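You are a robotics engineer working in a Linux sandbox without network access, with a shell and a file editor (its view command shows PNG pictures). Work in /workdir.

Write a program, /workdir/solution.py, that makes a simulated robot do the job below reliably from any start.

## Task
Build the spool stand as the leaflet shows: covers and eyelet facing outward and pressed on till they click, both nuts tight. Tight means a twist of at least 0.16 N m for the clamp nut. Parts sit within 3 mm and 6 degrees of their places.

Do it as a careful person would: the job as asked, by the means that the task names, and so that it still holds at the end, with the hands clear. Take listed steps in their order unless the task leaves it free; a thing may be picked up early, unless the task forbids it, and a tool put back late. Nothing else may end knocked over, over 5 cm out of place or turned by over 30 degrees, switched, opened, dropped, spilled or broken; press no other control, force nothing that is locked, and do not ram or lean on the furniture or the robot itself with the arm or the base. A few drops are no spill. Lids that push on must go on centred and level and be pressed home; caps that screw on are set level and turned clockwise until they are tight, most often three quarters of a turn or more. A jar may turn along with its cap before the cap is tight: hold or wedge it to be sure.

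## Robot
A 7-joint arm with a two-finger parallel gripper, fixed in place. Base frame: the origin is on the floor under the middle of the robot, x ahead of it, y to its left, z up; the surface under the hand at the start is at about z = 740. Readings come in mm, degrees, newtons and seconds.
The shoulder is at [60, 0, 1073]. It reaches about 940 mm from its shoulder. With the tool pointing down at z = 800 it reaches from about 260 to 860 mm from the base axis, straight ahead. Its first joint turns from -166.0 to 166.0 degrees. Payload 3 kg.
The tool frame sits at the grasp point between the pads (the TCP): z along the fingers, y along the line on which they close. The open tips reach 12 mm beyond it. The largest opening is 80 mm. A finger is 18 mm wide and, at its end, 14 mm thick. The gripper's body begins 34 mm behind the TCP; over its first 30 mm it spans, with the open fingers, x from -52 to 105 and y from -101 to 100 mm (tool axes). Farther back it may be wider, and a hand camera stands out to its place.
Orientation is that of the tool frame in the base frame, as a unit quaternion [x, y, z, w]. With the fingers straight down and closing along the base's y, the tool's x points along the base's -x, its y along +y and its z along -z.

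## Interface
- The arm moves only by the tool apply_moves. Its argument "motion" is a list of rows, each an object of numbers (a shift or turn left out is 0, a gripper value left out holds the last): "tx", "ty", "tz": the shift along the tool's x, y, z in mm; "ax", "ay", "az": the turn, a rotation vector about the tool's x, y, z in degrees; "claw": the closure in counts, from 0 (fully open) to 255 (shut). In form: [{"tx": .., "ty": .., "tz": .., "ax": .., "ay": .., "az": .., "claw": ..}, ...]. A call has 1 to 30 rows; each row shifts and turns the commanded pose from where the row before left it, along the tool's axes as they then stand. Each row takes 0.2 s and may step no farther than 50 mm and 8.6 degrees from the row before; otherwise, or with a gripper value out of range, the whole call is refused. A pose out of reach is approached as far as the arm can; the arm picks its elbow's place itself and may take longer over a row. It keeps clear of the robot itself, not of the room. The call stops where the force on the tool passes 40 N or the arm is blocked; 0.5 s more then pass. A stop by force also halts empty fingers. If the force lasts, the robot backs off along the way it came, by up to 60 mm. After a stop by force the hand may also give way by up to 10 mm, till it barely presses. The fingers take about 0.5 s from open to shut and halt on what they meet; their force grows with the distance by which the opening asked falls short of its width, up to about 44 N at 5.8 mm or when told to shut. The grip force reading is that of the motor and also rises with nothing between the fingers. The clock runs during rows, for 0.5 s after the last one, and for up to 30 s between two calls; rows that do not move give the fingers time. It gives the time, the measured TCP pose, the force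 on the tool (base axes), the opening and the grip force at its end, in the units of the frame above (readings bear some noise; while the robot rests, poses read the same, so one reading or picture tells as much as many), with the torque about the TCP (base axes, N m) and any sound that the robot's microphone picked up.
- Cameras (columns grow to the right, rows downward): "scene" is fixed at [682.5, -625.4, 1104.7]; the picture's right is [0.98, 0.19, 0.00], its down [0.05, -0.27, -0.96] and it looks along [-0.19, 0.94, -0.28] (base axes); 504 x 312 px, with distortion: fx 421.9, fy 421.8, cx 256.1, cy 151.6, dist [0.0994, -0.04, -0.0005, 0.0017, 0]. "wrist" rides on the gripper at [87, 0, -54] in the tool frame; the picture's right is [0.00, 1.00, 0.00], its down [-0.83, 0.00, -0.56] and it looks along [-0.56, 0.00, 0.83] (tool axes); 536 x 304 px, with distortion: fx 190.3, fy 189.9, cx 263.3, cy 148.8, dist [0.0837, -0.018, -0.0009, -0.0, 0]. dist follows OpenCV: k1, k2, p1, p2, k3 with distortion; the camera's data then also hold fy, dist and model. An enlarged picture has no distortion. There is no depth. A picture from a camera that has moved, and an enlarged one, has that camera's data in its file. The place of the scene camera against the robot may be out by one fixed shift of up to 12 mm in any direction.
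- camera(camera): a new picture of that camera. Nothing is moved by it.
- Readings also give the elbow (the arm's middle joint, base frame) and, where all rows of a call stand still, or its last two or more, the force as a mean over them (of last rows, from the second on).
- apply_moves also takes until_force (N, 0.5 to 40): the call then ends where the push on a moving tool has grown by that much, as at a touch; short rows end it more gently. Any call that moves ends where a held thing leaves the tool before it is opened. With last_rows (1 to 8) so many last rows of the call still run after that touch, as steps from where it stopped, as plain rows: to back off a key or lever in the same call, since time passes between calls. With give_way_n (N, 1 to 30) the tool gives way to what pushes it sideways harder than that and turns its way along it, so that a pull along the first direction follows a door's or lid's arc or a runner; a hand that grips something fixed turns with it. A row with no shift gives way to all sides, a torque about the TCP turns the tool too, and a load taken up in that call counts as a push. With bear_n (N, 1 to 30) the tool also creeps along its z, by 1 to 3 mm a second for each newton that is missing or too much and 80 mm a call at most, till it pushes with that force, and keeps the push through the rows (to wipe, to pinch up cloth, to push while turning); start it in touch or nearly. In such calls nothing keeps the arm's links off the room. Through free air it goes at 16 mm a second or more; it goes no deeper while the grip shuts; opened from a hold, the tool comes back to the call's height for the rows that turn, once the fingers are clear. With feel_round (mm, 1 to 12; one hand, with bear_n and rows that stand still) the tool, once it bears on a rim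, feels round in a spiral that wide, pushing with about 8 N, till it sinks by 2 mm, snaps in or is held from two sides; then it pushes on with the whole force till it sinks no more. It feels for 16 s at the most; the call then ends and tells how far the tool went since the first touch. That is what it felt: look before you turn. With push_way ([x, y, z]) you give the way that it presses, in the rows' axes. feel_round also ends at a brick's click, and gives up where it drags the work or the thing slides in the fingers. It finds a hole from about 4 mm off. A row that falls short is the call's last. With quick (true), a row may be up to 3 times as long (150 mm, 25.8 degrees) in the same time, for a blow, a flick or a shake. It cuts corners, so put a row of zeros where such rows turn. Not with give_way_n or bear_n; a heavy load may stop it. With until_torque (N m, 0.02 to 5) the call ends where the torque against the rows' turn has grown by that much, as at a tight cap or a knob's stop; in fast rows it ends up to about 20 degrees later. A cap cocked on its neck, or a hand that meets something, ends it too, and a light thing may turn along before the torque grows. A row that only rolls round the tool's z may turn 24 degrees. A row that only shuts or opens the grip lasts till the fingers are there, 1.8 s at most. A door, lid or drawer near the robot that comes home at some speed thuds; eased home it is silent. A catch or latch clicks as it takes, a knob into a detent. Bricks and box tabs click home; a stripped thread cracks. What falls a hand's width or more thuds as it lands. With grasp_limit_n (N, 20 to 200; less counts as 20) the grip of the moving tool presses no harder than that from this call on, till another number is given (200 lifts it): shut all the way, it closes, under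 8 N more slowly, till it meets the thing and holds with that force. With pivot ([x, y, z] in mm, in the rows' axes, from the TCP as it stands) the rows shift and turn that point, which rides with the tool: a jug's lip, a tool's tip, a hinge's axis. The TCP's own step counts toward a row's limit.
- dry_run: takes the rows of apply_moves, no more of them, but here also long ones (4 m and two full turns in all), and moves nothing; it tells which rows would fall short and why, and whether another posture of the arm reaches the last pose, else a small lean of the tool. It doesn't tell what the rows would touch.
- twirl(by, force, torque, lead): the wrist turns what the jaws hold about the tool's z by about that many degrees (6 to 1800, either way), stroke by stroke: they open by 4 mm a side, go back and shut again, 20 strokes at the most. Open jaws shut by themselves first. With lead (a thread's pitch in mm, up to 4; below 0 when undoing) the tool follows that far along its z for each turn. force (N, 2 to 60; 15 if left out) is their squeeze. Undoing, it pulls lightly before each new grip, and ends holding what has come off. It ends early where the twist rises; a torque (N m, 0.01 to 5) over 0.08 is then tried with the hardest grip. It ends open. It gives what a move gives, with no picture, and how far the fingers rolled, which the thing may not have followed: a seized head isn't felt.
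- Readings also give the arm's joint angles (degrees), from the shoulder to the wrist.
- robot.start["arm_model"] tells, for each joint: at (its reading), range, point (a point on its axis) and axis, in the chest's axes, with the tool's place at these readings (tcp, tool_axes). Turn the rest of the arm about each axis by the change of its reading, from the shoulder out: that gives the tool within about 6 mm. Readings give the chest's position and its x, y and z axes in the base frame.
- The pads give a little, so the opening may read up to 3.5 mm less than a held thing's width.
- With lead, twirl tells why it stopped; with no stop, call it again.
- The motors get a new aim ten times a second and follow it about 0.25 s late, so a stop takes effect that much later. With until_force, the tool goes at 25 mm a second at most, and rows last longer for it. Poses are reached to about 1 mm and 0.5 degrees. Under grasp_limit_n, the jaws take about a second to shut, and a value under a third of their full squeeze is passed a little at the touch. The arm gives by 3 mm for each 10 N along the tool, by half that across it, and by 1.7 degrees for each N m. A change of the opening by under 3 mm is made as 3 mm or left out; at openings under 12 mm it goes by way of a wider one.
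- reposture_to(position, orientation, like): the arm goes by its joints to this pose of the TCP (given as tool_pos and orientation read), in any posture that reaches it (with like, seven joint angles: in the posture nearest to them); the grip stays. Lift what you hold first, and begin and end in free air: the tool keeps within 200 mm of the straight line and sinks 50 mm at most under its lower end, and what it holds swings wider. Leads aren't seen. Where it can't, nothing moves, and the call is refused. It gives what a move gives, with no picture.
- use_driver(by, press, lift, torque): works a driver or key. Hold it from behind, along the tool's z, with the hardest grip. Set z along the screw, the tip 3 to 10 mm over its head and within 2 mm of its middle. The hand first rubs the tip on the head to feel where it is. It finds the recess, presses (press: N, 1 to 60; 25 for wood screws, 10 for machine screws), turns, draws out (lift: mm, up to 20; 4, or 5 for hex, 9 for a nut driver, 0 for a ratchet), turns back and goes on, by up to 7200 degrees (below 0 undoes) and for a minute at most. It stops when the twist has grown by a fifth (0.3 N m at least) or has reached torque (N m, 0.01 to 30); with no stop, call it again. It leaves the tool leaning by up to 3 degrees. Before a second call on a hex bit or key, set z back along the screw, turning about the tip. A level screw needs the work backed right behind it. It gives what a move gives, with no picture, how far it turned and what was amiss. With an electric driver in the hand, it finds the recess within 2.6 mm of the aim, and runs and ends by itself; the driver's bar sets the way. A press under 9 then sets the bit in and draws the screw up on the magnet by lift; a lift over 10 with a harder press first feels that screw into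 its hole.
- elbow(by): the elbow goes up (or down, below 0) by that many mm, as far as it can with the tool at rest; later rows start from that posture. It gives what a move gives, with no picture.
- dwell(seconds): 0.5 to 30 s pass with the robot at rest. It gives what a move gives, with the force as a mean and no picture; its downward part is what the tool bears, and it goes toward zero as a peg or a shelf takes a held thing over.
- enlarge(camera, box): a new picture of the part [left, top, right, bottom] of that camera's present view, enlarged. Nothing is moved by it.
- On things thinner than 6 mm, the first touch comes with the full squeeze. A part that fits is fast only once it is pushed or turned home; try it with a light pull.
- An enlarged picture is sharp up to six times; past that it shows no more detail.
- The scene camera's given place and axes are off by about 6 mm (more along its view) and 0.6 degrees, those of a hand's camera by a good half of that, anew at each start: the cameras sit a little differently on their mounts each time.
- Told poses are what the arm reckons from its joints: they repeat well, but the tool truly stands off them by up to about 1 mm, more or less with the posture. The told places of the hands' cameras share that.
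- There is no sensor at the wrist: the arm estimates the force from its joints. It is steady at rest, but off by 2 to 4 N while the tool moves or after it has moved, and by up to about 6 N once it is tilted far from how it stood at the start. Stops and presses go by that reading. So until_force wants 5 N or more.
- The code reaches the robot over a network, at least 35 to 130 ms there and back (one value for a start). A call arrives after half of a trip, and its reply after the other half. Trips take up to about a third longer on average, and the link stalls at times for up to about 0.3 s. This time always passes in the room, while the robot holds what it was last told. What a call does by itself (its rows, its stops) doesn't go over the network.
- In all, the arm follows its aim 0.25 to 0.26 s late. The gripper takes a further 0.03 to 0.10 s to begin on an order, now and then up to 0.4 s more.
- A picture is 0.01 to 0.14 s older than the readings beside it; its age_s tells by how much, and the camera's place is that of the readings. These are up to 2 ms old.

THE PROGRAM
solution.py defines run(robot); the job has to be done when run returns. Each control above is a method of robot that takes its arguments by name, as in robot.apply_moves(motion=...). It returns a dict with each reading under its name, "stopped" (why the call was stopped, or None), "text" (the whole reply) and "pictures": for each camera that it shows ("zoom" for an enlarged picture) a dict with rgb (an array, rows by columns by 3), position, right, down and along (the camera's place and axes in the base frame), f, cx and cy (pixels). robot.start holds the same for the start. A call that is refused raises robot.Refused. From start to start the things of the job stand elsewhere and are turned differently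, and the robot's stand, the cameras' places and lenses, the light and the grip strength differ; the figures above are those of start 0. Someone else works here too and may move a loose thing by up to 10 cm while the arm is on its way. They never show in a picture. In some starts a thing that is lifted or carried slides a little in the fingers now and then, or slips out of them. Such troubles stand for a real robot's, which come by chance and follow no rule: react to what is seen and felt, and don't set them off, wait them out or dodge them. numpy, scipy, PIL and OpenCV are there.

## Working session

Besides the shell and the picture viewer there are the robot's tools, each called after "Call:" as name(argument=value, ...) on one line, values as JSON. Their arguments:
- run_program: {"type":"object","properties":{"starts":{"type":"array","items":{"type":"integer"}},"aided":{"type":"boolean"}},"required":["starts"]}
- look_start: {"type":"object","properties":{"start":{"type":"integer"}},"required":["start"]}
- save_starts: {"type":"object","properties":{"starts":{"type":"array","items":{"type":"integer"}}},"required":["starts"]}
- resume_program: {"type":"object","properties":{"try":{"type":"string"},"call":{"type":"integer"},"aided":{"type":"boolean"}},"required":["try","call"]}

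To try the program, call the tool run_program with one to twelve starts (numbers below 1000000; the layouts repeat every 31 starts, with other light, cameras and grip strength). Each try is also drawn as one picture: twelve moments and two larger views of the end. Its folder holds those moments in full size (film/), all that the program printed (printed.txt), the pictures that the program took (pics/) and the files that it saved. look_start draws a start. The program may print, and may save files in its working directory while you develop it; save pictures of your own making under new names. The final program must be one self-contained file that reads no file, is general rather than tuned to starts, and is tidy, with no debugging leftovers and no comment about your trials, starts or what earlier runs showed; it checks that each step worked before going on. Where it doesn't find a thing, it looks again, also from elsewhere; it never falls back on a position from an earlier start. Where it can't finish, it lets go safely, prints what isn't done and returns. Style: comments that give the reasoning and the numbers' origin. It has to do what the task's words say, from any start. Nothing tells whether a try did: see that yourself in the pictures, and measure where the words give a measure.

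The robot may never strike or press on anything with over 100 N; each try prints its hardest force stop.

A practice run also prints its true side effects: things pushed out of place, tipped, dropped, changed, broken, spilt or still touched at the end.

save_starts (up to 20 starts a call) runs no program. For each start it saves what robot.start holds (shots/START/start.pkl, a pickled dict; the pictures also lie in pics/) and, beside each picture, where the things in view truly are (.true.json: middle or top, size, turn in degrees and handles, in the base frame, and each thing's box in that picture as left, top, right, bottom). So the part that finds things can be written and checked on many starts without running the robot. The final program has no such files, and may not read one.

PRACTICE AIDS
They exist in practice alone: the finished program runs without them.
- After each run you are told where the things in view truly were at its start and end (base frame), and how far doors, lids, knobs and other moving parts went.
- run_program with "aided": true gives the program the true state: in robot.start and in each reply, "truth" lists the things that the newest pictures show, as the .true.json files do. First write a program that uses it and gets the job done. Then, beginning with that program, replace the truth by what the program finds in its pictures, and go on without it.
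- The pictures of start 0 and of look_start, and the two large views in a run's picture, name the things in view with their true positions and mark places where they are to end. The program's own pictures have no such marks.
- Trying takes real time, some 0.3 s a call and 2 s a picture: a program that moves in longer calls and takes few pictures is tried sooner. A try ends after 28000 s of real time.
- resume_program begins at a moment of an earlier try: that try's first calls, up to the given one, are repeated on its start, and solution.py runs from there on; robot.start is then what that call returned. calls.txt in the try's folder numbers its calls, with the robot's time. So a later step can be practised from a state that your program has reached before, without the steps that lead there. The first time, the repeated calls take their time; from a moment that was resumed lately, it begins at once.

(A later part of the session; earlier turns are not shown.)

```bash
cd /workdir/dev; cat e_find.py f_kinds.py
```

```text
from b_shapes import *  # build:drop
from c_view import *  # build:drop
from z_dev import LOG, TRACE  # build:drop


# ---------------------------------------------------------------- finding things

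LEVEL = (8, 8, 1e-3, 1e-3, 1e-3, 4)    # the freedom of a thing that stands flat on the table

# Hue, saturation and brightness after the table has been made a neutral grey of 1.
COLOURS = {
    "wood": ((28, 0.28, 0.3), (42, 0.6, 3)),
    "cloth": ((158, 0.3, 0.08), (205, 1, 3)),
    "rail": ((250, 0.3, 0.15), (290, 1, 3)),
    "guide": ((108, 0.25, 0.12), (153, 1, 3)),
    "bar": ((43, 0.55, 0.4), (62, 1, 3)),
    "eyelet": ((4, 0.55, 0.24), (27, 1, 3)),
    "bearing": ((210, 0.27, 0.08), (243, 1, 3))}


def table_colour(views):
    """The commonest tint among the brighter half of the pixels."""
    pixels = np.vstack([v.rgb[::3, ::3].reshape(-1, 3) for v in views]) + 1.0
    pixels = pixels[pixels.sum(1) > np.median(pixels.sum(1))]
    tint = np.log(pixels[:, ::2] / pixels[:, 1:2])
    counts, edges, _ = np.histogram2d(*tint.T, bins=80, range=[(-0.4, 0.4)] * 2)
    peak = np.unravel_index(ndimage.gaussian_filter(counts, 2).argmax(), counts.shape)
    return np.median(pixels[np.linalg.norm(tint - edges[list(peak)], axis=1) < 0.04], axis=0)


def colour_mask(view, name, grey):
    rgb = (cv2.GaussianBlur(view.rgb, (0, 0), 0.8) / grey).astype(np.float32)
    hsv = cv2.cvtColor(rgb, cv2.COLOR_RGB2HSV)
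    if name in COLOURS:
        # In the dark, grain alone makes for some saturation.
        mask = (cv2.inRange(hsv, *COLOURS[name]) > 0) & (hsv[..., 1] * hsv[..., 2] > 0.05)
    else:
        # White and black depend on the lamp, so they are judged against 50 mm round about.
        size = int(np.clip(50 * view.scale(view.on_plane(view.size / 2, TABLE)), 9, 250))
        around = np.ones((size, size), np.uint8)
        if name == "cover":
            mask = (rgb > 1.13 * cv2.morphologyEx(rgb, cv2.MORPH_OPEN, around)).all(2)
            mask &= (hsv[..., 1] < 0.17) & (hsv[..., 2] > 0.85)
        else:
            mask = rgb[..., 0] < 0.68 * cv2.morphologyEx(rgb[..., 0], cv2.MORPH_CLOSE, around)
            mask &= hsv[..., 1] < 0.33
    return (mask & (view.open > 0)).astype(np.uint8)


def blobs(views, name, grey, height, short, long):
    """Middles of the patches of a colour whose sides lie in these ranges, the best seen first."""
    found = []
    for view in views:
        outlines = cv2.findContours(colour_mask(view, name, grey), cv2.RETR_EXTERNAL,
                                    cv2.CHAIN_APPROX_NONE)[0]
        clear = cv2.erode(view.open, np.ones((7, 7), np.uint8), borderValue=0)
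        for pixels in (o[:, 0] for o in outlines if len(o) > 12):
            ground = view.on_plane(pixels, height)[:, :2].astype(np.float32)
            middle, sides, _ = cv2.minAreaRect(ground)
            if (short[0] < min(sides) < short[1] and long[0] < max(sides) < long[1]
                    and cv2.contourArea(ground) > 0.4 * np.prod(sides)):
                middle = np.r_[middle, height]
                whole = clear[pixels[:, 1], pixels[:, 0]].all()
                steep = unit(view.eye - middle)[2]
                found.append((whole + steep * min(view.scale(middle), 2) / 2, middle, view))
    return [f[1:] for f in sorted(found, key=lambda f: -f[0])]


def seeing(views, point, radius):
    """The views that take in a place, those first that have it nearest their middle."""
    views = [v for v in views if v.inside(v.project(point), -0.5 * radius * v.scale(point))]
    return sorted(views, key=lambda v: np.linalg.norm(v.project(point) - v.size / 2))


def best_fit(shape, starts, views, sigma, reaches, screens=(), frame=np.eye(3)):
    fits = [fit(shape, T, views, sigma, reaches, screens, frame) for T in starts]
    return max(fits, key=lambda f: f[1])


def find_boards(views, grey):
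    boards = []
    for middle, _ in blobs(views, "wood", grey, TABLE + BOARD_THICK, (170, 330), (200, 370)):
        if all(np.linalg.norm(middle - T[:3, 3]) > 150 for T in boards):
            near = seeing(views, middle, 200)
            rests = [pose(turn(Z, a), (*middle[:2], TABLE)) for a in range(0, 180, 4)]
            starts = scan(BOARD, rests, grid(64, 8), near[:2], 8)[:2]
            T, quality = best_fit(BOARD, starts, near, LEVEL, (12, 8, 5, 3))
            LOG('board', T[:3, 3].round(), round(quality, 2))  # build:dev
            if quality > 0.3:
                boards.append(T)
    return boards


def find_base(views, near, screens=()):
    rests = [pose(turn(Z, a), (*near[:2], TABLE)) for a in range(0, 360, 5)]
    views = seeing(views, near, 100)
    starts = scan(BASE, rests, grid(126, 7), views[:1], 7)[:3]
    T, quality = best_fit(BASE, starts, views, LEVEL, (8, 6, 4, 3, 2), screens)
    return base_way_round(T, views), quality


def base_way_round(T, views):
    """Only the guide's socket tells the base's two ends apart."""
    return max((T, T @ pose(turn(Z, 180))), key=lambda P: match(SOCKET, P, views, [(BASE, P, -0.1)]))


def find_leaflet(views, near, facing):
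    rests = [pose(turn(Z, facing + a), (*near[:2], TABLE)) for a in range(-24, 25, 2)]
    starts = scan(LEAFLET, rests, grid((160, 88), 8, turn(Z, facing)), views, 8)[:3]
    return best_fit(LEAFLET, starts, views, LEVEL, (10, 7, 5, 3))


def rough_mount(views, base):
    """The camera's shift on its mount and the base's pose, near enough for calibrate.

    The base has too many parallel edges to be followed from afar, so each view is searched on
    its own. In each the base seems displaced by the mount's shift, turned as the camera is.
    """
    rests = [base @ pose(turn(Z, a)) for a in (-3, -1.5, 0, 1.5, 3)]
    shifts = box(range(-18, 19, 2), range(-18, 19, 2), range(-9, 10, 3))
    fits = [best_fit(BASE, scan(BASE, rests, shifts, [view], 2)[:3], [view], (3, 3, 4, 0.3, 0.3, 2),
                     (3, 2, 1.5, 1, 0.7)) for view in views]
    # The unknowns are the shift and the base's x and y; a poor fit counts for little.
    rows, values = [np.eye(3, 5) / 3.5], [np.zeros(3)]
    for view, (T, quality) in zip(views, fits):
        rows.append(np.hstack([-view.told[:3, :3], np.eye(3, 2)]) * 4 * quality ** 4)
        values.append((T[:3, 3] - TABLE * Z) * 4 * quality ** 4)
    found = np.linalg.lstsq(np.vstack(rows), np.concatenate(values), rcond=None)[0]
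    yaw = heading(sum(T[:3, 0] * quality ** 4 for T, quality in fits))
    LOG('rough', [round(q, 2) for _, q in fits], found.round(1))  # build:dev
    return pose(p=found[:3]), pose(turn(Z, yaw), (*found[3:], TABLE))


def calibrate(views, things, mount):
    """The hand camera's true pose on its mount, from level things seen from several sides.

    things: [shape, pose] pairs; their places and headings are corrected along with it.
    """
    count = 6 + 3 * len(things)
    # The task's figures for the mount's error, 3.5 mm and 0.35 degrees, hold it loosely.
    prior = np.r_[np.repeat([3.5, np.radians(0.35)], 3), np.tile([20, 20, 0.2], len(things))] ** -2
    for reach in (3, 2, 1.5, 1, 0.7, 0.7):
        normal, pull = np.diag(prior), np.zeros(count)
        pull[:6] = -prior[:6] * np.r_[mount[:3, 3], np.radians(rotation_vector(mount[:3, :3]))]
        for view in views:
            view.pose = view.told @ mount
            for i, (shape, T) in enumerate(things):
                points, slope, miss, weight, _ = measure(view, shape, T, reach)
                rows = np.zeros((len(miss), count))
                rows[:, :3] = -slope @ view.pose[:3, :3]
                rows[:, 3:6] = -np.cross(points - view.eye, slope) @ view.pose[:3, :3]
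                rows[:, 6 + 3 * i:8 + 3 * i] = slope[:, :2]
                rows[:, 8 + 3 * i] = np.cross(points - T[:3, 3], slope)[:, 2]
                normal += rows.T @ (rows * weight[:, None])
                pull += rows.T @ (weight * miss)
        step = np.linalg.solve(normal, pull)
        mount = mount @ pose(turn(np.degrees(step[3:6]), 1), step[:3])
        for thing, (x, y, a) in zip(things, step[6:].reshape(-1, 3)):
            thing[1] = shifted(thing[1] @ pose(turn(Z, np.degrees(a))), (x, y, 0))
    for view in views:
        view.pose = view.told @ mount
    return mount


def silhouette(view, shape, T):
    drawn = np.zeros_like(view.open)
    for corners in shape.corners:
        outline = cv2.convexHull(view.project(apply(T, corners)).round().astype(np.int32))
        cv2.fillConvexPoly(drawn, outline, 1)
    return drawn & view.open


def colour_share(kind, T, view, grey):
    """How well the part's outline and the patch of its colour cover each other, up to 1."""
    drawn, mask = silhouette(view, kind.shape, T), colour_mask(view, kind.name, grey)
    around = cv2.dilate(drawn, np.ones((3, 3), np.uint8),
                        iterations=int(np.clip(4 * view.scale(T[:3, 3]), 1, 50)))
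    share = (mask & drawn).sum() / max(1, ((mask & around) | drawn).sum())
    # Only the seals of a bearing are blue.
    return min(1, share / (0.15 if kind.name == "bearing" else 0.65))


def levelled(kind, T, within):
    """T, set truly level if it is that near to one of the part's ways of resting."""
    T = kind.twins(T)[0]
    for up in kind.ups:
        top = T[:3, :3] @ up
        if 1e-6 < angle_between(top, Z) < within:
            R = turn(unit(np.cross(top, Z)), angle_between(top, Z))
            return turned(T, R, apply(T, kind.shape.middle))
    return T


def right_way_round(kind, T, view, screens=()):
    """T, turned over if the holes that only one face has tell so, where that face is well seen.

    The rims' match is over 0.55 where they are, and under 0.35 on the blank face.
    """
    if kind.holes:
        holes, middle = kind.holes
        centre = holes.points.mean(0)
        facing = unit(view.eye - apply(T, centre)) @ T[:3, 2] * np.sign(centre[2] - middle)
        poses = T, T @ turned(np.eye(4), turn(Y, 180), middle * Z)
        showing, blank = poses if facing > 0 else poses[::-1]
        if abs(facing) > 0.45 and len(view.visible_edges(holes, showing, screens)[0]) >= 25:
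            share = match(holes, showing, [view], screens)
            return showing if share > 0.55 else blank if share < 0.25 else T
    return T


def fit_resting(kind, T, views, screens=(), span=5, rise=1.5):
    """Follows a part that lies within span of T, and within rise of its height.

    It is taken as level unless a tilt fits better.
    """
    shape, centre = kind.shape, apply(T, kind.shape.middle)
    yaws = [0] if kind.round and abs(T[2, 2]) > 0.7 else np.arange(-2, 3) * min(4, 80 / shape.radius)
    T = scan(shape, [turned(T, turn(Z, a), centre) for a in yaws], grid(span, span / 8),
             views[:1], span / 8)[0]
    flat, centre, reaches = levelled(kind, T, 25), apply(T, shape.middle), (2, 1.5, 1, 0.7, 0.5)
    best = fit(shape, flat, views, (2, 2, rise, 0.02, 0.02, 2), reaches, screens)
    if best[1] < 0.85:
        starts = [T] + [turned(flat, turn(axis, a), centre)
                        for axis in (level(T[:3, 0]), np.cross(Z, level(T[:3, 0]))) for a in (-6, 6)]
        tilted = best_fit(shape, starts, views, (2, 2, 2, 2, 2, 2), (3,) + reaches, screens)
        if tilted[1] > best[1] + (0.15 if kind.round or kind.rest else 0.07):
            best = tilted
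    return kind.twins(best[0])[0], best[1]


def bed(kind, T, view, ground, screens=()):
    """Slides a fitted part along the line of sight till it lies on the ground or on its rest.

    A picture gives the distance to about 2 mm only. Where that spoils the fit, the part lies
    on something else and is left as it was. Returns the pose and its match.
    """
    points = apply(T, kind.shape.points)
    gap = (points[:, 2] - ground(points)).min()
    floor = kind.rest * (abs(T[2, 2]) > 0.95 and gap > 0.35 * kind.rest)
    ray = view.eye - apply(T, kind.shape.middle)
    lean = 0.05 if np.allclose(levelled(kind, T, 5), kind.twins(T)[0], atol=0.005) else 1
    bedded, quality = fit(kind.shape, shifted(T, ray / ray[2] * (floor - gap)), [view],
                          (1, 1, 0.05, lean, lean, 1), (1, 0.7, 0.5), screens)
    free = match(kind.shape, T, [view], screens) - 0.12
    return (bedded, quality) if quality > free or gap < -2 else (T, free)


def recognise(kind, seed, view, others, grey, ground, screens=()):
    """The pose that best explains a patch of the part's colour, and how well it does.

    view: an enlarged picture of it. others: pictures from elsewhere, which fix its height.
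    ground: gives the height of what lies under points.
    """
    shape = kind.shape
    step = np.clip(shape.radius / 14, 1.2, 3)
    best = None, 0
    for up in kind.ups:
        yaws = [0] if kind.round and abs(up[2]) > 0.9 else range(0, 360, 6 if step > 2.5 else 10)
        rests = [kind.resting(up, a, np.r_[seed[:2], ground([seed]) + 2]) for a in yaws]
        # The patch's middle was taken at a guessed height, so it is off along the line of sight.
        ray = view.eye - seed
        rests = [shifted(T, np.r_[ray[:2] / ray[2] * (apply(T, shape.middle) - seed)[2], 0])
                 for T in rests]
        starts = scan(shape, rests, grid(4 + 0.3 * shape.radius, step), [view], step)
        rivals = [T for T in starts if angle_between(T[:3, 0], starts[0][:3, 0]) > 40]
        for T in starts[:1] + rivals[:1]:
            T = fit(shape, T, [view] + others, (3, 3, 3, 0.02, 0.02, 4), (4, 3, 2, 1.5), screens)[0]
            if colour_share(kind, T, view, grey) > 0.6:
                T = fit_resting(kind, T, [view] + others, screens, 3)[0]
            T, merit = bed(kind, right_way_round(kind, T, view, screens), view, ground, screens)
            merit *= colour_share(kind, T, view, grey)
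            # Any straight edge would do for a white part that is mostly out of the picture.
            pixels = view.project(apply(T, shape.points))
            in_sight = (view.inside(pixels) * view.sample(view.open, pixels[None])[0]).mean()
            merit *= in_sight ** (0.7 if kind.name in COLOURS else 2)
            # The eyelet's rest, a black ring, differs from a nut mainly by its wider hole.
            if shape is NUT and abs(T[2, 2]) > 0.7:
                merit *= min(1, 0.5 + match(NUT_HOLE, T, [view], screens))
            merit += 0.07 * (T[2, 2] > 0.9)
            if merit > best[1]:
                best = T, merit
    return best


def in_fingers(shape, expected, tool, view):
    """The pose of a held part. Between flat pads it can only slide and turn along them."""
    frame = tool[:3, :3]
    T, quality = fit(shape, expected, [view], (0.5, 0.25, 0.5, 0.3, 1, 0.3), (1.2, 0.8, 0.5, 0.5),
                     frame=frame)
    turns = np.arange(-12, 13, 3) if quality > 0.5 else np.arange(-90, 91, 4)
    rests = [turned(expected, turn(frame[:, 1], a), apply(tool, 5 * Z)) for a in turns]
    # A slide along the line of sight hardly shows, so it is taken to have been downward.
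    reach = 9 if quality > 0.5 else max(9, 0.25 * shape.radius)
    shifts = grid((reach, 9), 0.75, frame[:, [0, 2, 1]])
    toll = 0.11 / reach * np.linalg.norm(shifts * (1, 1, 0.3), axis=1)
    slid, better = max((fit(shape, start, [view], (1, 0.3, 1, 0.5, 2, 0.3), (1.5, 1, 0.7, 0.5), frame=frame)
                        for start in scan(shape, rests, shifts, [view], 0.75, toll)[:3]),
                       key=lambda f: f[1])
    apart = view.project(apply(T, shape.points)) - view.project(apply(slid, shape.points))
    apart = np.linalg.norm(apart, axis=1).mean() / view.scale(tool[:3, 3])
    LOG('  inspect', round(quality, 2), round(better, 2), round(apart, 1), [(((apply(P, shape.middle) - apply(expected, shape.middle)) @ frame).round(1), (rotation_vector(P[:3, :3] @ expected[:3, :3].T) @ frame).round(1)) for P in (T, slid)])  # build:dev
    return (slid, better) if better > quality + 0.1 and apart > (0.5 if quality < 0.7 else 1) else (T, quality)
from b_shapes import *  # build:drop


# ---------------------------------------------------------------- parts and ways to hold them

class Grasp:
    """The tool's pose in the part's frame, the width held, and the gap for each finger."""

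    def __init__(self, tool, width, gap, weakness=0.0, final=False):
        self.tool, self.width, self.gap = tool, width, gap
        self.weakness, self.final = weakness, final
        self.opening = min(80, round(width + 2 * gap, 1))
        self.intended, self.known = tool, True

    def fits(self, opening):
        """The pads give by up to 3.5 mm."""
        return -4 < opening - self.width < 2

    def slid(self, tool):
        """This grasp as it has turned out. Beyond 2.5 mm or 7 degrees the pads would be in the way."""
        off = inverse(self.intended) @ tool
        near = np.linalg.norm(off[:3, 3]) < 2.5 and np.linalg.norm(rotation_vector(off[:3, :3])) < 7
        grasp = Grasp(tool, self.width, self.gap, self.weakness, self.final and near)
        grasp.intended = self.intended
        return grasp


class Kind:
    """What the parts of one kind have in common.

    ups: the directions of the part that can be on top when it rests; the first is the usual one.
    grips: (axis, a point midway between the two faces, width, gap, mm2 of contact that do).
    finals: (axis, TCP, width, gap) of the grasps from above with which it is built in.
    rest: the height of the rest that the boards have for it.
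    holes: where both faces have one outline, the rims that only one shows, and the plate's middle.
    """

    def __init__(self, name, shape, count, ups, grips, finals, built_up=Y, round=False,
                 reversible=False, rest=0.0, holes=None):
        self.name, self.shape, self.count, self.ups = name, shape, count, [unit(u) for u in ups]
        self.grips, self.finals, self.built_up = grips, finals, built_up
        self.round, self.reversible, self.rest, self.holes = round, reversible, rest, holes

    def resting(self, up, yaw, place):
        """The pose of a part that has its own direction up on top, and its foot at place."""
        R = turn(Z, yaw) @ axes(x=X, z=up).T
        return pose(R, place - np.r_[(R @ self.shape.middle)[:2], (self.shape.hull @ up).min()])

    def twins(self, T):
        """The poses that can't be told from T. A round part on its side has its y on top."""
        poses = [T]
        if self.round and abs(T[2, 2]) > 0.7:
            poses = [T @ pose(turn(Z, a)) for a in range(0, 360, 15)]
        elif self.round:
            poses = [pose(axes(x=np.cross(Z, T[:3, 2]), z=T[:3, 2]), T[:3, 3])]
        if self.reversible:
            poses += [P @ turned(np.eye(4), turn(Y, 180), self.shape.middle) for P in poses]
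        return poses

    def patch_sides(self):
        """Ranges for the short and the long side of the patch that the part makes in a picture."""
        thin, wide, long = np.sort(np.ptp(self.shape.hull, axis=0))
        return (0.5 * (wide if self.round else thin) + 3, 1.3 * wide + 8), (0.6 * long, 1.2 * long + 12)

    def grasps(self):
        found = [Grasp(pose(axes(y=axis, z=-self.built_up), point), width, gap, final=True)
                 for axis, point, width, gap in self.finals]
        found += [grasp for grip in self.grips for grasp in self._leaning(*grip)]
        return found + [Grasp(g.tool @ pose(turn(Z, 180)), g.width, g.gap, g.weakness, g.final)
                        for g in found]

    def _leaning(self, axis, middle, width, gap, enough):
        """For each lean about the closing line, the TCPs at which the pads get a good hold.

        Worked out on a raster of half millimetres across that line.
        """
        plane = np.array([np.cross(axis, Z), Z])
        ticks = np.arange(-90, 91) / 2
        cells = np.dstack(np.meshgrid(ticks, ticks)).reshape(-1, 2)
        points = middle + cells @ plane

        def solid(at):
            return (self.shape.distance(points + at * axis) < 0).astype(np.float32)

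        def overlap(raster, outline, R):
            kernel = np.zeros((141, 141), np.float32)
            corners = np.array(outline) @ R[:, ::2].T @ plane.T
            cv2.fillConvexPoly(kernel, cv2.convexHull((corners * 2 + 70.5).astype(np.int32)), 1)
            return cv2.filter2D(raster.reshape(181, 181), -1, kernel,
                                borderType=cv2.BORDER_CONSTANT).ravel() / 4

        faces = [solid(s * (width / 2 - 0.35)) for s in (-1, 1)]
        blocked = np.max([solid(s * (width / 2 + d)) for s in (-1, 1)
                          for d in np.linspace(0.6, gap + FINGER, 6)], axis=0)
        pad = np.array([(s * x, z) for x, z in PAD_OUTLINE for s in (-1, 1)])
        path = np.vstack([pad + 1.1 * unit(pad), [(-11, -32), (11, -32)]])
        for angle in range(0, 360, 3):
            R = axes(y=axis, z=turn(axis, angle) @ -Z)
            ups = [up for up in self.ups if abs(up @ axis) < 0.2 and -R[:, 2] @ up > 0.44]
            # Only a grasp that serves for two ways of resting needs a finely chosen lean.
            if not ups or len(ups) == 1 and angle % 15:
                continue
            hold = np.minimum(*(overlap(face, pad, R) for face in faces)) / enough
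            free = overlap(blocked, path, R) < 0.1
            free &= points @ R[:, 2] - (self.shape.hull @ R[:, 2]).min() < 31
            tips = np.array([points @ up + (pad @ R[:, ::2].T @ up).min()
                             - (self.shape.hull @ up).min() for up in ups])
            astray = np.linalg.norm(cells + 6 * plane @ R[:, 2], axis=1)
            merit = np.minimum(hold, 1) + 0.015 * tips.sum(0) - 0.001 * astray ** 2
            chosen = {np.where(ok, merit, -99).argmax() for floor in (-2.5, 1.3, 3)
                      if (ok := free & (hold > 0.45) & (tips.min(0) > floor)).any()}
            for i in sorted(chosen):
                yield Grasp(pose(R, points[i]), width, gap,
                            3 * max(0, 1 - hold[i]) + 0.8 * (gap < 2) + 10 / enough)


# The notch takes one finger with 1.2 mm to spare on each side. Nothing else on a cover can be
# gripped lengthwise, as a quarter turn about its length needs.
NOTCH = (8.6 + 57) / 2, 57 - 8.6, 1.3
KINDS = [
    Kind("rail", RAIL, 2, [Z, Y, (0, 0.13, -1)],
         [(X, (0, 6, 8), 60, 4, 70)]
         + [(X, (s * NOTCH[0], 29, 2.4), *NOTCH[1:], 30) for s in (-1, 1)]
         + [(Y, (x, 12.05, 9), 23.7, 4, 70) for x in (-20, 0, 20)]
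         + [(Y, (x, 30.05, 2.4), 35.3, 4, 50) for x in (-48, 48)],
         # A pad right over the notch, which is as wide as it is, would wedge in it.
         [(Z, (x, 27.5, 6.65), 13.3, 3.5) for x in (-6, 6)]),
    Kind("bearing", BEARING, 4, [Z, Y], [(X, (0, 0, 3.5), 21.8, 3, 34)],
         [(X, (0, 6.5, 7), 21.8, 2.5)], round=True, reversible=True, rest=3.5),
    Kind("cover", COVER, 2, [Z, Y, -Z],
         [(X, (s * NOTCH[0], 17, 2.5), *NOTCH[1:], 32) for s in (-1, 1)]
         + [(Y, (x, 17.65, 2.5), 35.3, 4, 60) for x in (-42, 42)],
         [(X, (s * NOTCH[0], 27, 2.5), *NOTCH[1:]) for s in (-1, 1)],
         rest=8, holes=(COVER_HOLES, 2.5)),
    Kind("bar", BAR, 1, [Z], [(Y, (0, 0, 4), 15.8, 4, 90)], [(Y, (0, 0, 13.4), 15.8, 4)],
         built_up=Z, reversible=True, rest=6),
    Kind("nut", NUT, 2, [Z, Y, -Z], [(X, (0, 0, 8), 23.5, 4, 45)], [(X, (0, 0, 16.4), 23.5, 4)],
         built_up=Z, round=True),
    Kind("guide", GUIDE, 1, [Z, Y, -Z],
         [(X, (0, 24, 5), 21.8, 4, 80), (X, (0, 45, 5), 23.8, 4, 42), (Y, (0, 28.6, 5), 56.6, 4, 42)],
         [(X, (0, 48, 5), 23.8, 4), (Z, (0, 46, 5), 9.8, 4)], holes=(GUIDE_MOUTH, 5)),
    Kind("eyelet", EYELET, 1, [Z, Y, -Z], [(X, (0, 0, 11.5), 15.9, 3.5, 32)],
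         [(X, (0, 6.3, 16.8), 15.9, 3)], round=True)]
```

```bash
cd /workdir/dev; cat g_plan.py
```

```text
from d_arm import *  # build:drop
from f_kinds import *  # build:drop


# ---------------------------------------------------------------- room to move, and regrasps

class Heights:
    """The height of everything on the table, in cells of 2 mm."""

    CORNER = np.array([-200, -800])

    def __init__(self, z=None):
        self.z = np.full((750, 1000), TABLE, np.float32) if z is None else z.copy()

    def cells(self, points):
        index = ((points[..., :2] - self.CORNER) / 2 + 0.5).astype(int)
        return np.clip(index[..., 0], 0, 749), np.clip(index[..., 1], 0, 999)

    def at(self, points):
        return self.z[self.cells(points)]

    def add(self, shape, T):
        for corners in shape.corners:
            corners = apply(T, corners)
            (i0, i1), (j0, j1) = self.cells(np.array([corners.min(0), corners.max(0)]))
            xy = np.moveaxis(np.mgrid[i0:i1 + 1, j0:j1 + 1], 0, 2) * 2 + self.CORNER
            rim, faces = ConvexHull(corners[:, :2]).equations, ConvexHull(corners).equations
            faces = faces[faces[:, 2] > 0.2]
            top = (-(xy @ faces[:, :2].T + faces[:, 3]) / faces[:, 2]).min(2)
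            top = np.where((xy @ rim[:, :2].T + rim[:, 2]).max(2) < 0.8, top, 0)
            patch = self.z[i0:i1 + 1, j0:j1 + 1]
            patch[:] = np.maximum(patch, np.minimum(top, corners[:, 2].max()))

    def widened(self, cells):
        disc = cv2.getStructuringElement(cv2.MORPH_ELLIPSE, (2 * cells + 1,) * 2)
        return Heights(cv2.dilate(self.z, disc))

    def gaps(self, poses, points):
        """For each pose, the least height of its points over what lies under them."""
        least = [np.zeros(0)]
        for i in range(0, len(poses), 200):
            some = poses[i:i + 200]
            placed = points @ some[:, :3, :3].transpose(0, 2, 1) + some[:, None, :3, 3]
            least.append((placed[..., 2] - self.at(placed)).min(1))
        return np.concatenate(least)


def stand_off(tool):
    """Where the tool waits over a grasp: far enough back to look and to turn."""
    return shifted(tool, -18 * tool[..., :3, 2] + 27 * Z)


class Planner:
    """Finds the cheapest chain of picks and set-downs that ends with a part built in.

    The hand is too bulky to turn a part through a right angle at one lean, so such a part is
    picked up leaning one way, stood up leaning the other way, and taken anew from above.
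    """

    def __init__(self, reach, heights, rests, boards):
        self.reach, self.heights, self.boards = reach, heights, boards
        cluttered = Heights(np.maximum(heights.z, rests.z))
        # The tips may come within 2 mm of things, the hand's body within 6 mm. When a part is
        # taken from its rest, they have to reach in where that rest may be.
        self.near, self.near_rests, self.wide = heights.widened(1), cluttered.widened(1), cluttered.widened(3)
        self.spots = {}

    def hand_cost(self, tools, slack=0.0):
        """Grows as the hand's body comes near things and the arm near its limits.

        It is dear to pass under 3 mm over anything, and out of the question under 1 mm less slack.
        """
        strain = np.maximum(self.reach.strain(tools), self.reach.strain(
            np.array([stand_off(T) for T in tools]).reshape(-1, 4, 4)))
        gap = np.where(strain < 1.2 + 0.03 * slack, 99.0, -99)
        if len(tools):
            lowest = np.argsort(HAND_POINTS @ tools[0, 2, :3])
            for some in np.split(HAND_POINTS[lowest], [30]):
                ok = gap > 1 - slack
                gap[ok] = np.minimum(gap[ok], self.wide.gaps(tools[ok], some))
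        cost = (3 * strain ** 2 + 60 * np.maximum(strain - 1, 0)
                + 3 * np.exp(1 - np.maximum(gap, 0) / 3) + 5 * np.maximum(3 - gap, 0))
        return np.where(gap > 1 - slack, cost, np.inf)

    def cost(self, poses, grasp, slack=0.0, as_found=False):
        """The same for a grasp on a part at each of the poses, the fingers included."""
        tools = poses @ grasp.tool
        cost = np.where(tools[:, 2, 2] < -0.42, grasp.weakness + 0.5 * (1 + tools[:, 2, 2]), np.inf)
        ok = np.isfinite(cost)
        cost[ok] += self.hand_cost(tools[ok], slack)
        ok = np.isfinite(cost)
        tips = fingers(round(grasp.opening)).points
        gap = (self.near if as_found else self.near_rests).gaps(tools[ok], tips)
        cost[ok] += np.where(gap > -0.3 - 0.4 * slack,
                             np.exp(0.7 - np.maximum(gap, -1)) + 10 * np.maximum(0.7 - gap, 0), np.inf)
        return cost

    def placements(self, kind, k):
        """Poses on free parts of the boards for the k-th way of resting, and their costs.

        Most lie near an edge, where the camera or the box behind it can hang below the board.
        """
        if (kind, k) not in self.spots:
            up, rng = kind.ups[k], np.random.default_rng(k)
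            places = rng.uniform(-1, 1, (9000, 2)) * (130, 150)
            for i, half in enumerate((130, 150)):
                places[i::3, i] = np.sign(places[i::3, i]) * (half - rng.uniform(8, 40, 3000))
            rests = np.array([kind.resting(up, a, BOARD_THICK * Z) for a in range(0, 360, 10)])
            poses = rests[rng.integers(0, len(rests), len(places))]
            poses[:, :2, 3] += places
            # The part may overhang, if the middle 60 % of its feet and 8 mm round them don't.
            rest = kind.resting(up, 0, np.zeros(3))
            points = apply(rest, np.vstack([kind.shape.hull, kind.shape.points[::4]]))
            feet = 0.6 * points[points[:, 2] < 1]
            feet = apply(inverse(rest), box(*np.sort(feet, axis=0)[[0, -1], :2].T, (0,)))
            outermost = abs(feet @ poses[:, :2, :3].transpose(0, 2, 1) + poses[:, None, :2, 3]).max(1)
            poses = np.vstack([board @ poses[(outermost < (122, 142)).all(1)] for board in self.boards])
            shadow = apply(inverse(rest), np.vstack([points[::4] * (0.5, 0.5, 0), points * (1, 1, 0)]))
            for some in np.split(shadow, [12]):
                poses = poses[self.wide.gaps(poses, some) > -1]
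            far = np.linalg.norm(poses[:, :2, 3] - self.reach.shoulder[:2], axis=1)
            keep = np.argsort(abs(far - 560) + rng.uniform(0, 400, len(far)))[:1500]
            self.spots[kind, k] = poses[keep], 1 + (abs(far[keep] - 560) / 250) ** 2
        return self.spots[kind, k]

    def plan(self, kind, T, goals, shunned=(), held=None):
        """The cost, the pose to take the part in, the grasp, and where to set it down.

        With no place to set it down, it is to be built in. goals: the poses that count as that.
        shunned: grasps that have failed. held: the grasp, if the part is in the hand already.
        """
        grasps, twins = kind.grasps + [held] * bool(held), np.array(kind.twins(T))
        if held:
            picks = np.array([[0 if g is held else np.inf] for g in grasps])
        else:
            picks = np.array([self.cost(twins, g, as_found=True) + 2 * shunned.count(g) for g in grasps])
        first = picks.min(1)
        # With the camera on the inner side, the part hides the place that it goes to.
        togo = np.array([self.hand_cost(goals @ g.tool).min() + 1.0 * (g.tool[2, 0] < -0.5)
                         if g.final else np.inf for g in grasps])
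        onward, best, tables = [None] * len(grasps), (np.inf,), {}
        for depth in range(4):
            i = (first + togo).argmin()
            if first[i] + togo[i] + 2 * depth < best[0]:
                best = (first[i] + togo[i] + 2 * depth, twins[picks[i].argmin()], grasps[i], onward[i])
            if best[0] < 5 + 6 * depth or depth == 3 or np.isinf(first).all():
                break
            before = togo.copy()
            for k, up in enumerate(kind.ups):
                suits = [j for j, g in enumerate(grasps) if -g.tool[:3, 2] @ up > 0.42]
                leads_on = [j for j in suits if np.isfinite(before[j])]
                if not leads_on or k == 2 and T[2, :3] @ up < 0.5:
                    continue
                poses, value = self.placements(kind, k)
                for j in suits:
                    if (k, j) not in tables:
                        tables[k, j] = self.cost(poses, grasps[j])
                value = value + np.min([tables[k, j] + before[j] for j in leads_on], axis=0)
                for j in suits:
                    total = tables[k, j] + value
                    if len(total) and total.min() < togo[j]:
                        togo[j], onward[j] = total.min(), poses[total.argmin()]
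        if len(best) > 1:
            return best
        if held:
            return np.inf, T, held, self.any_spot(kind, held)
        return self.any_way(kind, twins, picks)

    def any_way(self, kind, twins, picks):
        """Where no chain is seen to the end: a pick that at least gets the part into the open."""
        for i in np.argsort(picks.min(1))[:np.isfinite(picks.min(1)).sum()][:6]:
            try:
                return np.inf, twins[picks[i].argmin()], kind.grasps[i], self.any_spot(kind, kind.grasps[i])
            except Setback:
                continue
        raise Setback(f"no way to take the {kind.name}")

    def any_spot(self, kind, held):
        """The easiest way to set a held part down, if need be a few mm short of the board."""
        spots = [self.placements(kind, k) for k, up in enumerate(kind.ups) if -held.tool[:3, 2] @ up > 0.42]
        for lift in (0, 2, 4, 7, 11) if spots else ():
            poses = np.vstack([poses for poses, _ in spots]) + np.outer(np.r_[lift * Z, 0], (0, 0, 0, 1))
            cost = self.cost(poses, held) + np.concatenate([value for _, value in spots])
            if np.isfinite(cost).any():
                return poses[cost.argmin()]
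        raise Setback(f"no place to set the {kind.name} down")
```

```bash
cd /workdir/dev; cat h_cell.py
```

```text
from e_find import *  # build:drop
from g_plan import *  # build:drop


# ---------------------------------------------------------------- the table, as far as it is known

class Part:
    """A part and its last known pose. seat: its pose on the base, once it is built in."""

    def __init__(self, kind, T, views=()):
        self.kind, self.shape, self.pose, self.views = kind, kind.shape, T, list(views)
        self.seat, self.shunned = None, []

    @property
    def middle(self):
        return apply(self.pose, self.shape.middle)


class Cell:
    """Knows where things are, looks at them with the hand's camera, and gets about among them."""

    def __init__(self, robot):
        self.robot, self.arm = robot, Arm(robot)
        picture = robot.start["pictures"]["wrist"]
        self.lens = picture["f"], np.array([picture["cx"], picture["cy"]]), picture["dist"]
        self.frame = np.array(picture["rgb"].shape[1::-1], float)
        self.camera = inverse(self.arm.pose) @ View(picture).told
        self.mount, self.grey = np.eye(4), None
        self.boards, self.base, self.leaflet, self.parts = [], None, None, []
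        self.fixed, self.rests = Heights(), Heights()
        self.held = self.grasp = None
        self.surveyed = self.bumped = False
        self.last_seen = {}    # by kind, where a part was before it went missing
        self.phantoms = []    # places where the fingers found nothing to hold

    # ---- pictures

    def picture(self, middle, half_width):
        half = self.frame / self.frame[0] * np.clip(half_width, self.frame[0] / 12, self.frame[0] / 2)
        middle = np.clip(middle, half, self.frame - half)
        corners = np.clip(np.r_[middle - half, middle + half], 0, np.tile(self.frame, 2))
        reply = self.robot.enlarge(camera="wrist", box=corners.tolist())
        view = View(reply["pictures"]["zoom"], self.mount)
        view.add_screen(fingers(round(self.arm.opening)), self.arm.pose, 1.2 if self.parts else 4)
        return view

    def close_up(self, points, border=6):
        """An enlarged picture that takes in the points and some mm round them."""
        f, centre, (k1, k2, *_) = self.lens
        local = apply(inverse(self.arm.pose @ self.camera @ self.mount), points)
        depth = np.maximum(local[:, 2:], 20)
        rays = np.clip(local[:, :2] / depth, -1.4, 1.4)
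        square = (rays ** 2).sum(1, keepdims=True)
        pixels = np.clip(centre + f * rays * (1 + k1 * square + k2 * square ** 2), 0, self.frame)
        half = np.ptp(pixels, axis=0) / 2 + border * f / depth.mean()
        return self.picture((pixels.min(0) + pixels.max(0)) / 2,
                            (half * self.frame[0] / self.frame).max())

    def overview(self, tiles=True):
        """The whole picture, and the part of it above the fingers at twice the size."""
        views = [self.picture(self.frame / 2, self.frame[0] / 2)]
        spots = box((0.34, 0.66), (0.25, 0.53), (0,))[:, :2] if tiles else []
        return views + [self.picture(self.frame * spot, self.frame[0] / 4) for spot in spots]

    def look_down_on(self, point, height):
        """Puts the camera over the point, the fingers out of the way on its far side, if it can."""
        azimuth, heights = heading(point - self.arm.reach.shoulder), self.heights().widened(8)
        for back, side in itertools.product(range(0, 300, 40), (0, 40, -40)):
            R = upright(azimuth + side) @ turn(Y, 14)
            T = pose(R, np.r_[point[:2], TABLE + height] - (back - 20) * turn(Z, azimuth) @ X)
            if self.arm.reach.strain(T)[0] < 0.7 and self.room([T], heights) > 15:
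                self.travel(T, None if self.held else 80)
                return True
        return False

    # ---- room

    def heights(self, without=None):
        heights = Heights(self.fixed.z)
        if self.base is not None:
            heights.add(BASE, self.base)
        for part in self.parts:
            if part not in (without, self.held):
                heights.add(part.shape, part.pose)
        return heights

    def screens(self, subject=None):
        """The things that may hide a part or the base."""
        things = [(p.shape, p.pose, 0.7) for p in self.parts if p is not subject]
        if subject is None:
            return [t for t in things if np.linalg.norm(t[1][:3, 3] - self.base[:3, 3]) < 250]
        things = [t for t in things if np.linalg.norm(t[1][:3, 3] - subject.middle) < 160]
        return things + [(BASE, self.base, 0.3)]

    def room(self, tools, heights):
        points = [HAND_POINTS, fingers(round(self.arm.opening)).points]
        if self.held:
            points.append(apply(inverse(self.grasp.tool), self.held.shape.points))
        return heights.gaps(np.array(tools), np.vstack(points)).min()

    def travel(self, goal, opening=None):
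        """Goes to goal by the lowest way that is free, so that a part that slips can't fall far."""
        arm, heights = self.arm, self.heights().widened(5)
        if opening is not None and abs(opening - arm.opening) > 1:
            arm.jaws(opening)
        ways = itertools.product((0, 15, 30, 50, 80, 120, 170, 240), (0, 60, 130, 220))
        for rise, bow in sorted(ways, key=lambda w: w[0] + 0.3 * w[1]):
            low = min(arm.place[2], goal[2, 3]) + rise
            start, end = (shifted(T, max(0, low - T[2, 3]) * Z) for T in (arm.pose, goal))
            path = [start] + arm.sweep(start, end, bow)
            spare = arm.reach.posture(np.array(path))[0]
            if (self.room(path, heights) > 10 and spare.max() < 410
                    and spare.min() > min(5, spare[0] - 1)):
                break
        else:
            raise Setback("no free way")
        self.move(path + [goal], still=1)
        if np.linalg.norm(arm.place - goal[:3, 3]) > 6:
            raise Setback("the arm fell short")

    def move(self, poses, **options):
        done = self.arm.follow(poses, **options)
        self.carry()
        if not done:
            self.bumped = "force" in self.arm.reply["stopped"]
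            raise Setback(self.arm.reply["stopped"])

    def carry(self):
        if self.held:
            self.held.pose = self.arm.pose @ inverse(self.grasp.tool)

    # ---- the first look round

    def survey(self):
        """Finds the boards, the base, the leaflet and the parts, and how the camera sits."""
        self.mount, self.parts = np.eye(4), []
        views = self.find_furniture()
        self.find_mount(views)
        self.fixed = Heights()
        for board in self.boards:
            self.fixed.add(BOARD, board)
        self.mark_leaflet(views)
        self.mark_clutter(views, "cloth")
        places = [T[:3, 3] + out * level(T[:3, 3]) for out in (0, 110, -110) for T in self.boards]
        close = []
        for i, place in enumerate(places + [self.base[:3, 3]]):
            fresh = self.glance(place, 230, views)
            views, close = fresh[:1] + views, close + fresh
            if i > 0 and len(self.parts) == sum(k.count for k in KINDS):
                break
        for view, part in itertools.product(close, self.parts):
            if not part.kind.rest:
                view.add_screen(part.shape, part.pose, 3)
        for board in self.boards:
            self.mark_clutter(close, "wood", board)
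        self.surveyed = True

    def find_furniture(self):
        """Swings round at the start's height till the boards and the base between them are seen."""
        scene = View(self.robot.start["pictures"]["scene"])
        wood = np.argwhere(colour_mask(scene, "wood", table_colour([scene])))[:, ::-1]
        wood = scene.on_plane(wood, TABLE)
        wood = wood[np.linalg.norm(wood[:, :2], axis=1) < 1000]
        ahead = heading(wood.mean(0) if len(wood) else self.arm.place)
        views = []
        for aside in (-25, 5, 35, 65, -55):
            azimuth = ahead + aside
            self.travel(pose(upright(azimuth) @ turn(Y, 14), turn(Z, azimuth) @ (570, 0, TABLE + 295)))
            views += self.overview(tiles=False)
            if len(views) >= 3:
                self.grey = table_colour(views)
                self.boards = find_boards(views, self.grey)
                if len(self.boards) == 2:
                    base, quality = find_base(views, np.mean(self.boards, axis=0)[:3, 3])
                    LOG('base', ahead, base[:3, 3].round(), round(quality, 2))  # build:dev
                    if quality > 0.3:
                        self.base = base
                        self.mark_leaflet(views)
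                        return views
        raise Setback("the boards and the base weren't found")

    def mark_leaflet(self, views):
        middle = np.mean(self.boards, axis=0)[:3, 3]
        out = level(np.cross(Z, self.boards[0][:3, 3] - self.boards[1][:3, 3]))
        out *= np.sign(out @ middle)
        self.leaflet, quality = find_leaflet(views, middle + 190 * out, heading(out) - 90)
        LOG('leaflet', self.leaflet[:3, 3].round(), round(quality, 2))  # build:dev
        # Its sheet has a thickness, and its foot a lip.
        for forward in (0, 4):
            self.fixed.add(LEAFLET, self.leaflet @ pose(p=-forward * Y))

    def find_mount(self, views):
        """Turns the wrist over the base: what seems to swing round shows how the camera sits."""
        toward = level(self.base[:3, 3] - self.arm.reach.shoulder)
        close = []
        for spin in (-100, -20, 60, 140, 175):
            T = pose(upright(heading(toward) + spin), self.base[:3, 3] + 125 * Z)
            T = shifted(T, -55 * toward)
            if self.arm.reach.strain(T)[0] < 1 and self.room([T], self.heights().widened(10)) > 10:
                self.travel(T, 80)
                close.append(self.close_up(apply(self.base, BASE.hull), 10))
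        if len(close) < 3:
            raise Setback("no room to look round the base")
        mount, base = rough_mount(close, self.base)
        for view in views:
            view.pose = view.told @ mount
        things = [[BASE, base]] + [[BOARD, fit(BOARD, T, views, LEVEL, (8, 5, 3))[0]] for T in self.boards]
        mount = calibrate(close + views, things, mount)
        LOG('mount', mount[:3, 3].round(2), rotation_vector(mount[:3, :3]).round(2), 'base', things[0][1][:3, 3].round(1), round(heading(things[0][1][:, 0]), 1), [round(match(BASE, things[0][1], [v]), 2) for v in close])  # build:dev
        if np.median([match(BASE, things[0][1], [view]) for view in close]) < 0.5:
            raise Setback("the pictures of the base don't agree")
        self.mount, (base, *self.boards) = mount, (T for _, T in things)
        self.base = base_way_round(base, close)

    def mark_clutter(self, views, colour, board=None):
        """Raises the map under cloth, or where a board shows no wood: there it has rests."""
        points = box(np.arange(-200, 1300, 2), np.arange(-800, 1200, 2), (TABLE + BOARD_THICK,))
        if board is not None:
            points = apply(board, grid((122, 142), 1.4)) + BOARD_THICK * Z
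        seen, coloured = np.zeros((2, len(points)))
        for view in views:
            pixels = view.project(points).round().astype(int)
            inside = view.inside(pixels)
            at = pixels[inside, 1], pixels[inside, 0]
            seen[inside] += view.open[at]
            coloured[inside] += colour_mask(view, colour, self.grey)[at]
        marks = Heights(np.zeros_like(self.fixed.z))
        marks.z[marks.cells(points[(seen > 0) & ((coloured > 0.5 * seen) == (board is None))])] = 1
        marks.z = cv2.morphologyEx(marks.z, cv2.MORPH_OPEN, np.ones((3, 3) if board is not None else (7, 7)))
        if board is None:
            self.fixed.z = np.maximum(self.fixed.z, marks.widened(5).z * (TABLE + 100))
        else:
            self.rests.z = np.maximum(self.rests.z, marks.z * (TABLE + BOARD_THICK + FIXTURE))

    def ground(self, points):
        """The height of the table, board or base plate under the points; near an edge, the lower."""
        z = np.full(len(points), TABLE)
        plates = [(self.base, (82, 97), PLATE)] + [(T, (127, 147), BOARD_THICK) for T in self.boards]
        for T, half, top in plates:
            z[(abs(apply(inverse(T), points)[:, :2]) < half).all(1)] = TABLE + top
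        return z

    def find_parts(self, kind, fresh, earlier=(), doubt=0.0):
        """Adds the parts of a kind that the fresh pictures show and that aren't known yet."""
        tried, found = [], []
        missing = kind.count - sum(p.kind is kind for p in self.parts)
        seeds = blobs(fresh, kind.name, self.grey, TABLE + 16, *kind.patch_sides()) if missing else []
        for seed, view in seeds:
            known = [(p.shape, p.pose, 4) for p in self.parts] + [(LEAFLET, self.leaflet, 8)]
            if kind.name == "nut":
                known.append((BASE, self.base, 6))
            if (any(np.linalg.norm(seed - other) < 6 + 0.4 * kind.shape.radius for other in tried)
                    or any(shape.hides(apply(inverse(T), view.eye), apply(inverse(T), [seed]), grow)[0]
                           for shape, T, grow in known)
                    or min(np.linalg.norm(seed - T[:3, 3]) for T in self.boards) > 330):
                continue
            tried.append(seed)
            near = self.close_up(circle(seed, kind.shape.radius, 12), 10)
            others = [v for v in seeing(earlier, seed, 0) if np.linalg.norm(v.eye - near.eye) > 80]
            screens = self.screens(Part(kind, pose(p=seed)))
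            T, merit = recognise(kind, seed, near, others[:3], self.grey, self.ground, screens)
            LOG(' seed', kind.name, seed[:2].round(), round(merit, 2), None if T is None else (apply(T, kind.shape.middle).round(1), T[2, :3].round(2)))  # build:dev
            merit -= 0.15 * sum(np.linalg.norm(seed - place) < 20 for place in self.phantoms)
            # Black and white are no sure signs, so more is asked of nuts and covers.
            if merit > {"nut": 0.7, "cover": 0.55}.get(kind.name, 0.47) - doubt:
                found.append((merit, Part(kind, T, [near])))
        for _, part in sorted(found, key=lambda f: -f[0]):
            if missing and all(np.linalg.norm(part.middle - p.middle) > 10 for p in self.parts):
                self.parts.append(part)
                missing -= 1

    # ---- looking again

    def locate(self, part, span=5):
        """Corrects a loose part's pose from where the hand is; False if it isn't within span."""
        view = self.close_up(apply(part.pose, part.shape.hull), span + 3)
        kind, screens = part.kind, self.screens(part)
        T, quality = fit_resting(kind, part.pose, [view], screens, span, 0.3 if span <= 5 else 1.5)
        if part.views and span <= 5:
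            both = fit_resting(kind, T, [view] + part.views, screens, 1.5, 0.3)[0]
            # The newest picture has the last word, since the arm's errors change with its posture.
            both, agreed = fit(part.shape, both, [view], (1, 1, 0.1, 0.05, 0.05, 1), (0.7, 0.5), screens)
            if agreed > quality - 0.06:
                T = both
        T, quality = bed(kind, right_way_round(kind, T, view, screens), view, self.ground, screens)
        KEEP('locate', view, kind=part.kind.name, T=part.pose, found=T, tool=self.arm.pose, opening=self.arm.opening, grey=self.grey)  # build:dev
        SHOW('locate', view, [(part.shape, T)], screens)  # build:dev
        if kind.name in COLOURS:
            quality *= 0.45 + 0.55 * colour_share(kind, T, view, self.grey)
        LOG('  locate', part.kind.name, span, round(quality, 2), (apply(T, part.shape.middle) - part.middle).round(1), apply(T, part.shape.middle).round(1), T[2, :3].round(2))  # build:dev
        if quality < (0.42 if span <= 5 else 0.55):
            return False
        part.pose, part.views = kind.twins(T)[0], [view] + part.views[-1:] * (span <= 5)
        return True

    def forget(self, part):
        """Strikes off a part that isn't where it was taken to be; the search for it starts there."""
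        self.parts.remove(part)
        self.last_seen[part.kind] = part.middle
        if part is self.held:
            self.held = self.grasp = None

    def place_base(self, T):
        self.base = T
        for part in self.parts:
            if part.seat is not None:
                part.pose = T @ part.seat

    def locate_base(self, around):
        """Corrects the base's pose from where the hand is, and returns the picture."""
        view = self.close_up(circle(around, 70, 8), 0)
        flat = pose(turn(Z, heading(self.base[:, 0])), (*self.base[:2, 3], TABLE))
        start = scan(BASE, [flat], grid(6, 0.75), [view], 0.75)[0]
        T, quality = best_fit(BASE, [flat, start], [view], (2, 2, 0.3, 0.1, 0.1, 1.5),
                              (2, 1.5, 1, 0.7, 0.5), self.screens())
        LOG('  base', round(quality, 2), (T[:3, 3] - self.base[:3, 3]).round(2), rotation_vector(T[:3, :3] @ self.base[:3, :3].T).round(2), round(T[2, 3], 2))  # build:dev
        if quality < 0.4:
            SHOW('nobase', view, [(BASE, T)], self.screens())  # build:dev
            self.find_base_again()
            raise Setback("the base wasn't where it had been")
        self.place_base(T)
        return view

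    def find_base_again(self):
        self.move([shifted(self.arm.pose, 40 * Z)])
        self.look_down_on(self.base[:3, 3], 230)
        views = self.overview(tiles=False)
        T, quality = find_base(views, self.base[:3, 3])
        LOG('  base again', round(quality, 2), T[:3, 3].round(), heading(T[:, 0]))  # build:dev
        if quality > 0.25:
            self.place_base(T if T[:3, 0] @ self.base[:3, 0] > 0 else T @ pose(turn(Z, 180)))

    def glance(self, place, height=190, earlier=(), doubt=0.0):
        """Looks down on a place and brings the list of parts up to date. Returns the pictures."""
        if not self.look_down_on(place, height):
            return []
        fresh = self.overview()
        for part in list(self.parts):
            if part.seat is None and part is not self.held and self.is_gone(part, fresh):
                LOG('  gone', part.kind.name)  # build:dev
                self.forget(part)
        for kind in KINDS:
            self.find_parts(kind, fresh, earlier, doubt)
        return fresh

    def search(self, kind):
        """Looks over the table, first where one was last seen, till all parts of a kind are known.

        A part that is still missing after a round is accepted on a poorer likeness.
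        """
        point = self.last_seen.pop(kind, self.base[:3, 3])
        middles = sorted((T[:3, 3] for T in self.boards + [self.base]),
                         key=lambda p: np.linalg.norm(p - point))
        around = [point + far * turn(Z, a) @ level(point)
                  for far, count in ((90, 3), (240, 6)) for a in range(0, 360, 360 // count)]
        ends = [p + out * level(p) for p in middles for out in (120, -120)]
        earlier = []
        for doubt, places in ((0, [point] + around[:3] + middles + around[3:]), (0.13, [point] + ends)):
            for place in places:
                earlier += self.glance(place, 190, earlier, doubt)[:1]
                if sum(p.kind is kind for p in self.parts) == kind.count:
                    return

    def is_gone(self, part, views):
        """Whether one of the pictures gives a clear sight of the part's place, and it is empty."""
        for view in seeing(views, part.middle, 0):
            edges = view.visible_edges(part.shape, part.pose, self.screens(part))[0]
            if (view.inside(view.project(apply(part.pose, part.shape.hull))).all()
                    and len(edges) > 0.3 * len(part.shape.points)
                    and view.scale(part.middle) * part.shape.radius > 12):
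                return colour_share(part.kind, part.pose, view, self.grey) < 0.3
        return False
```

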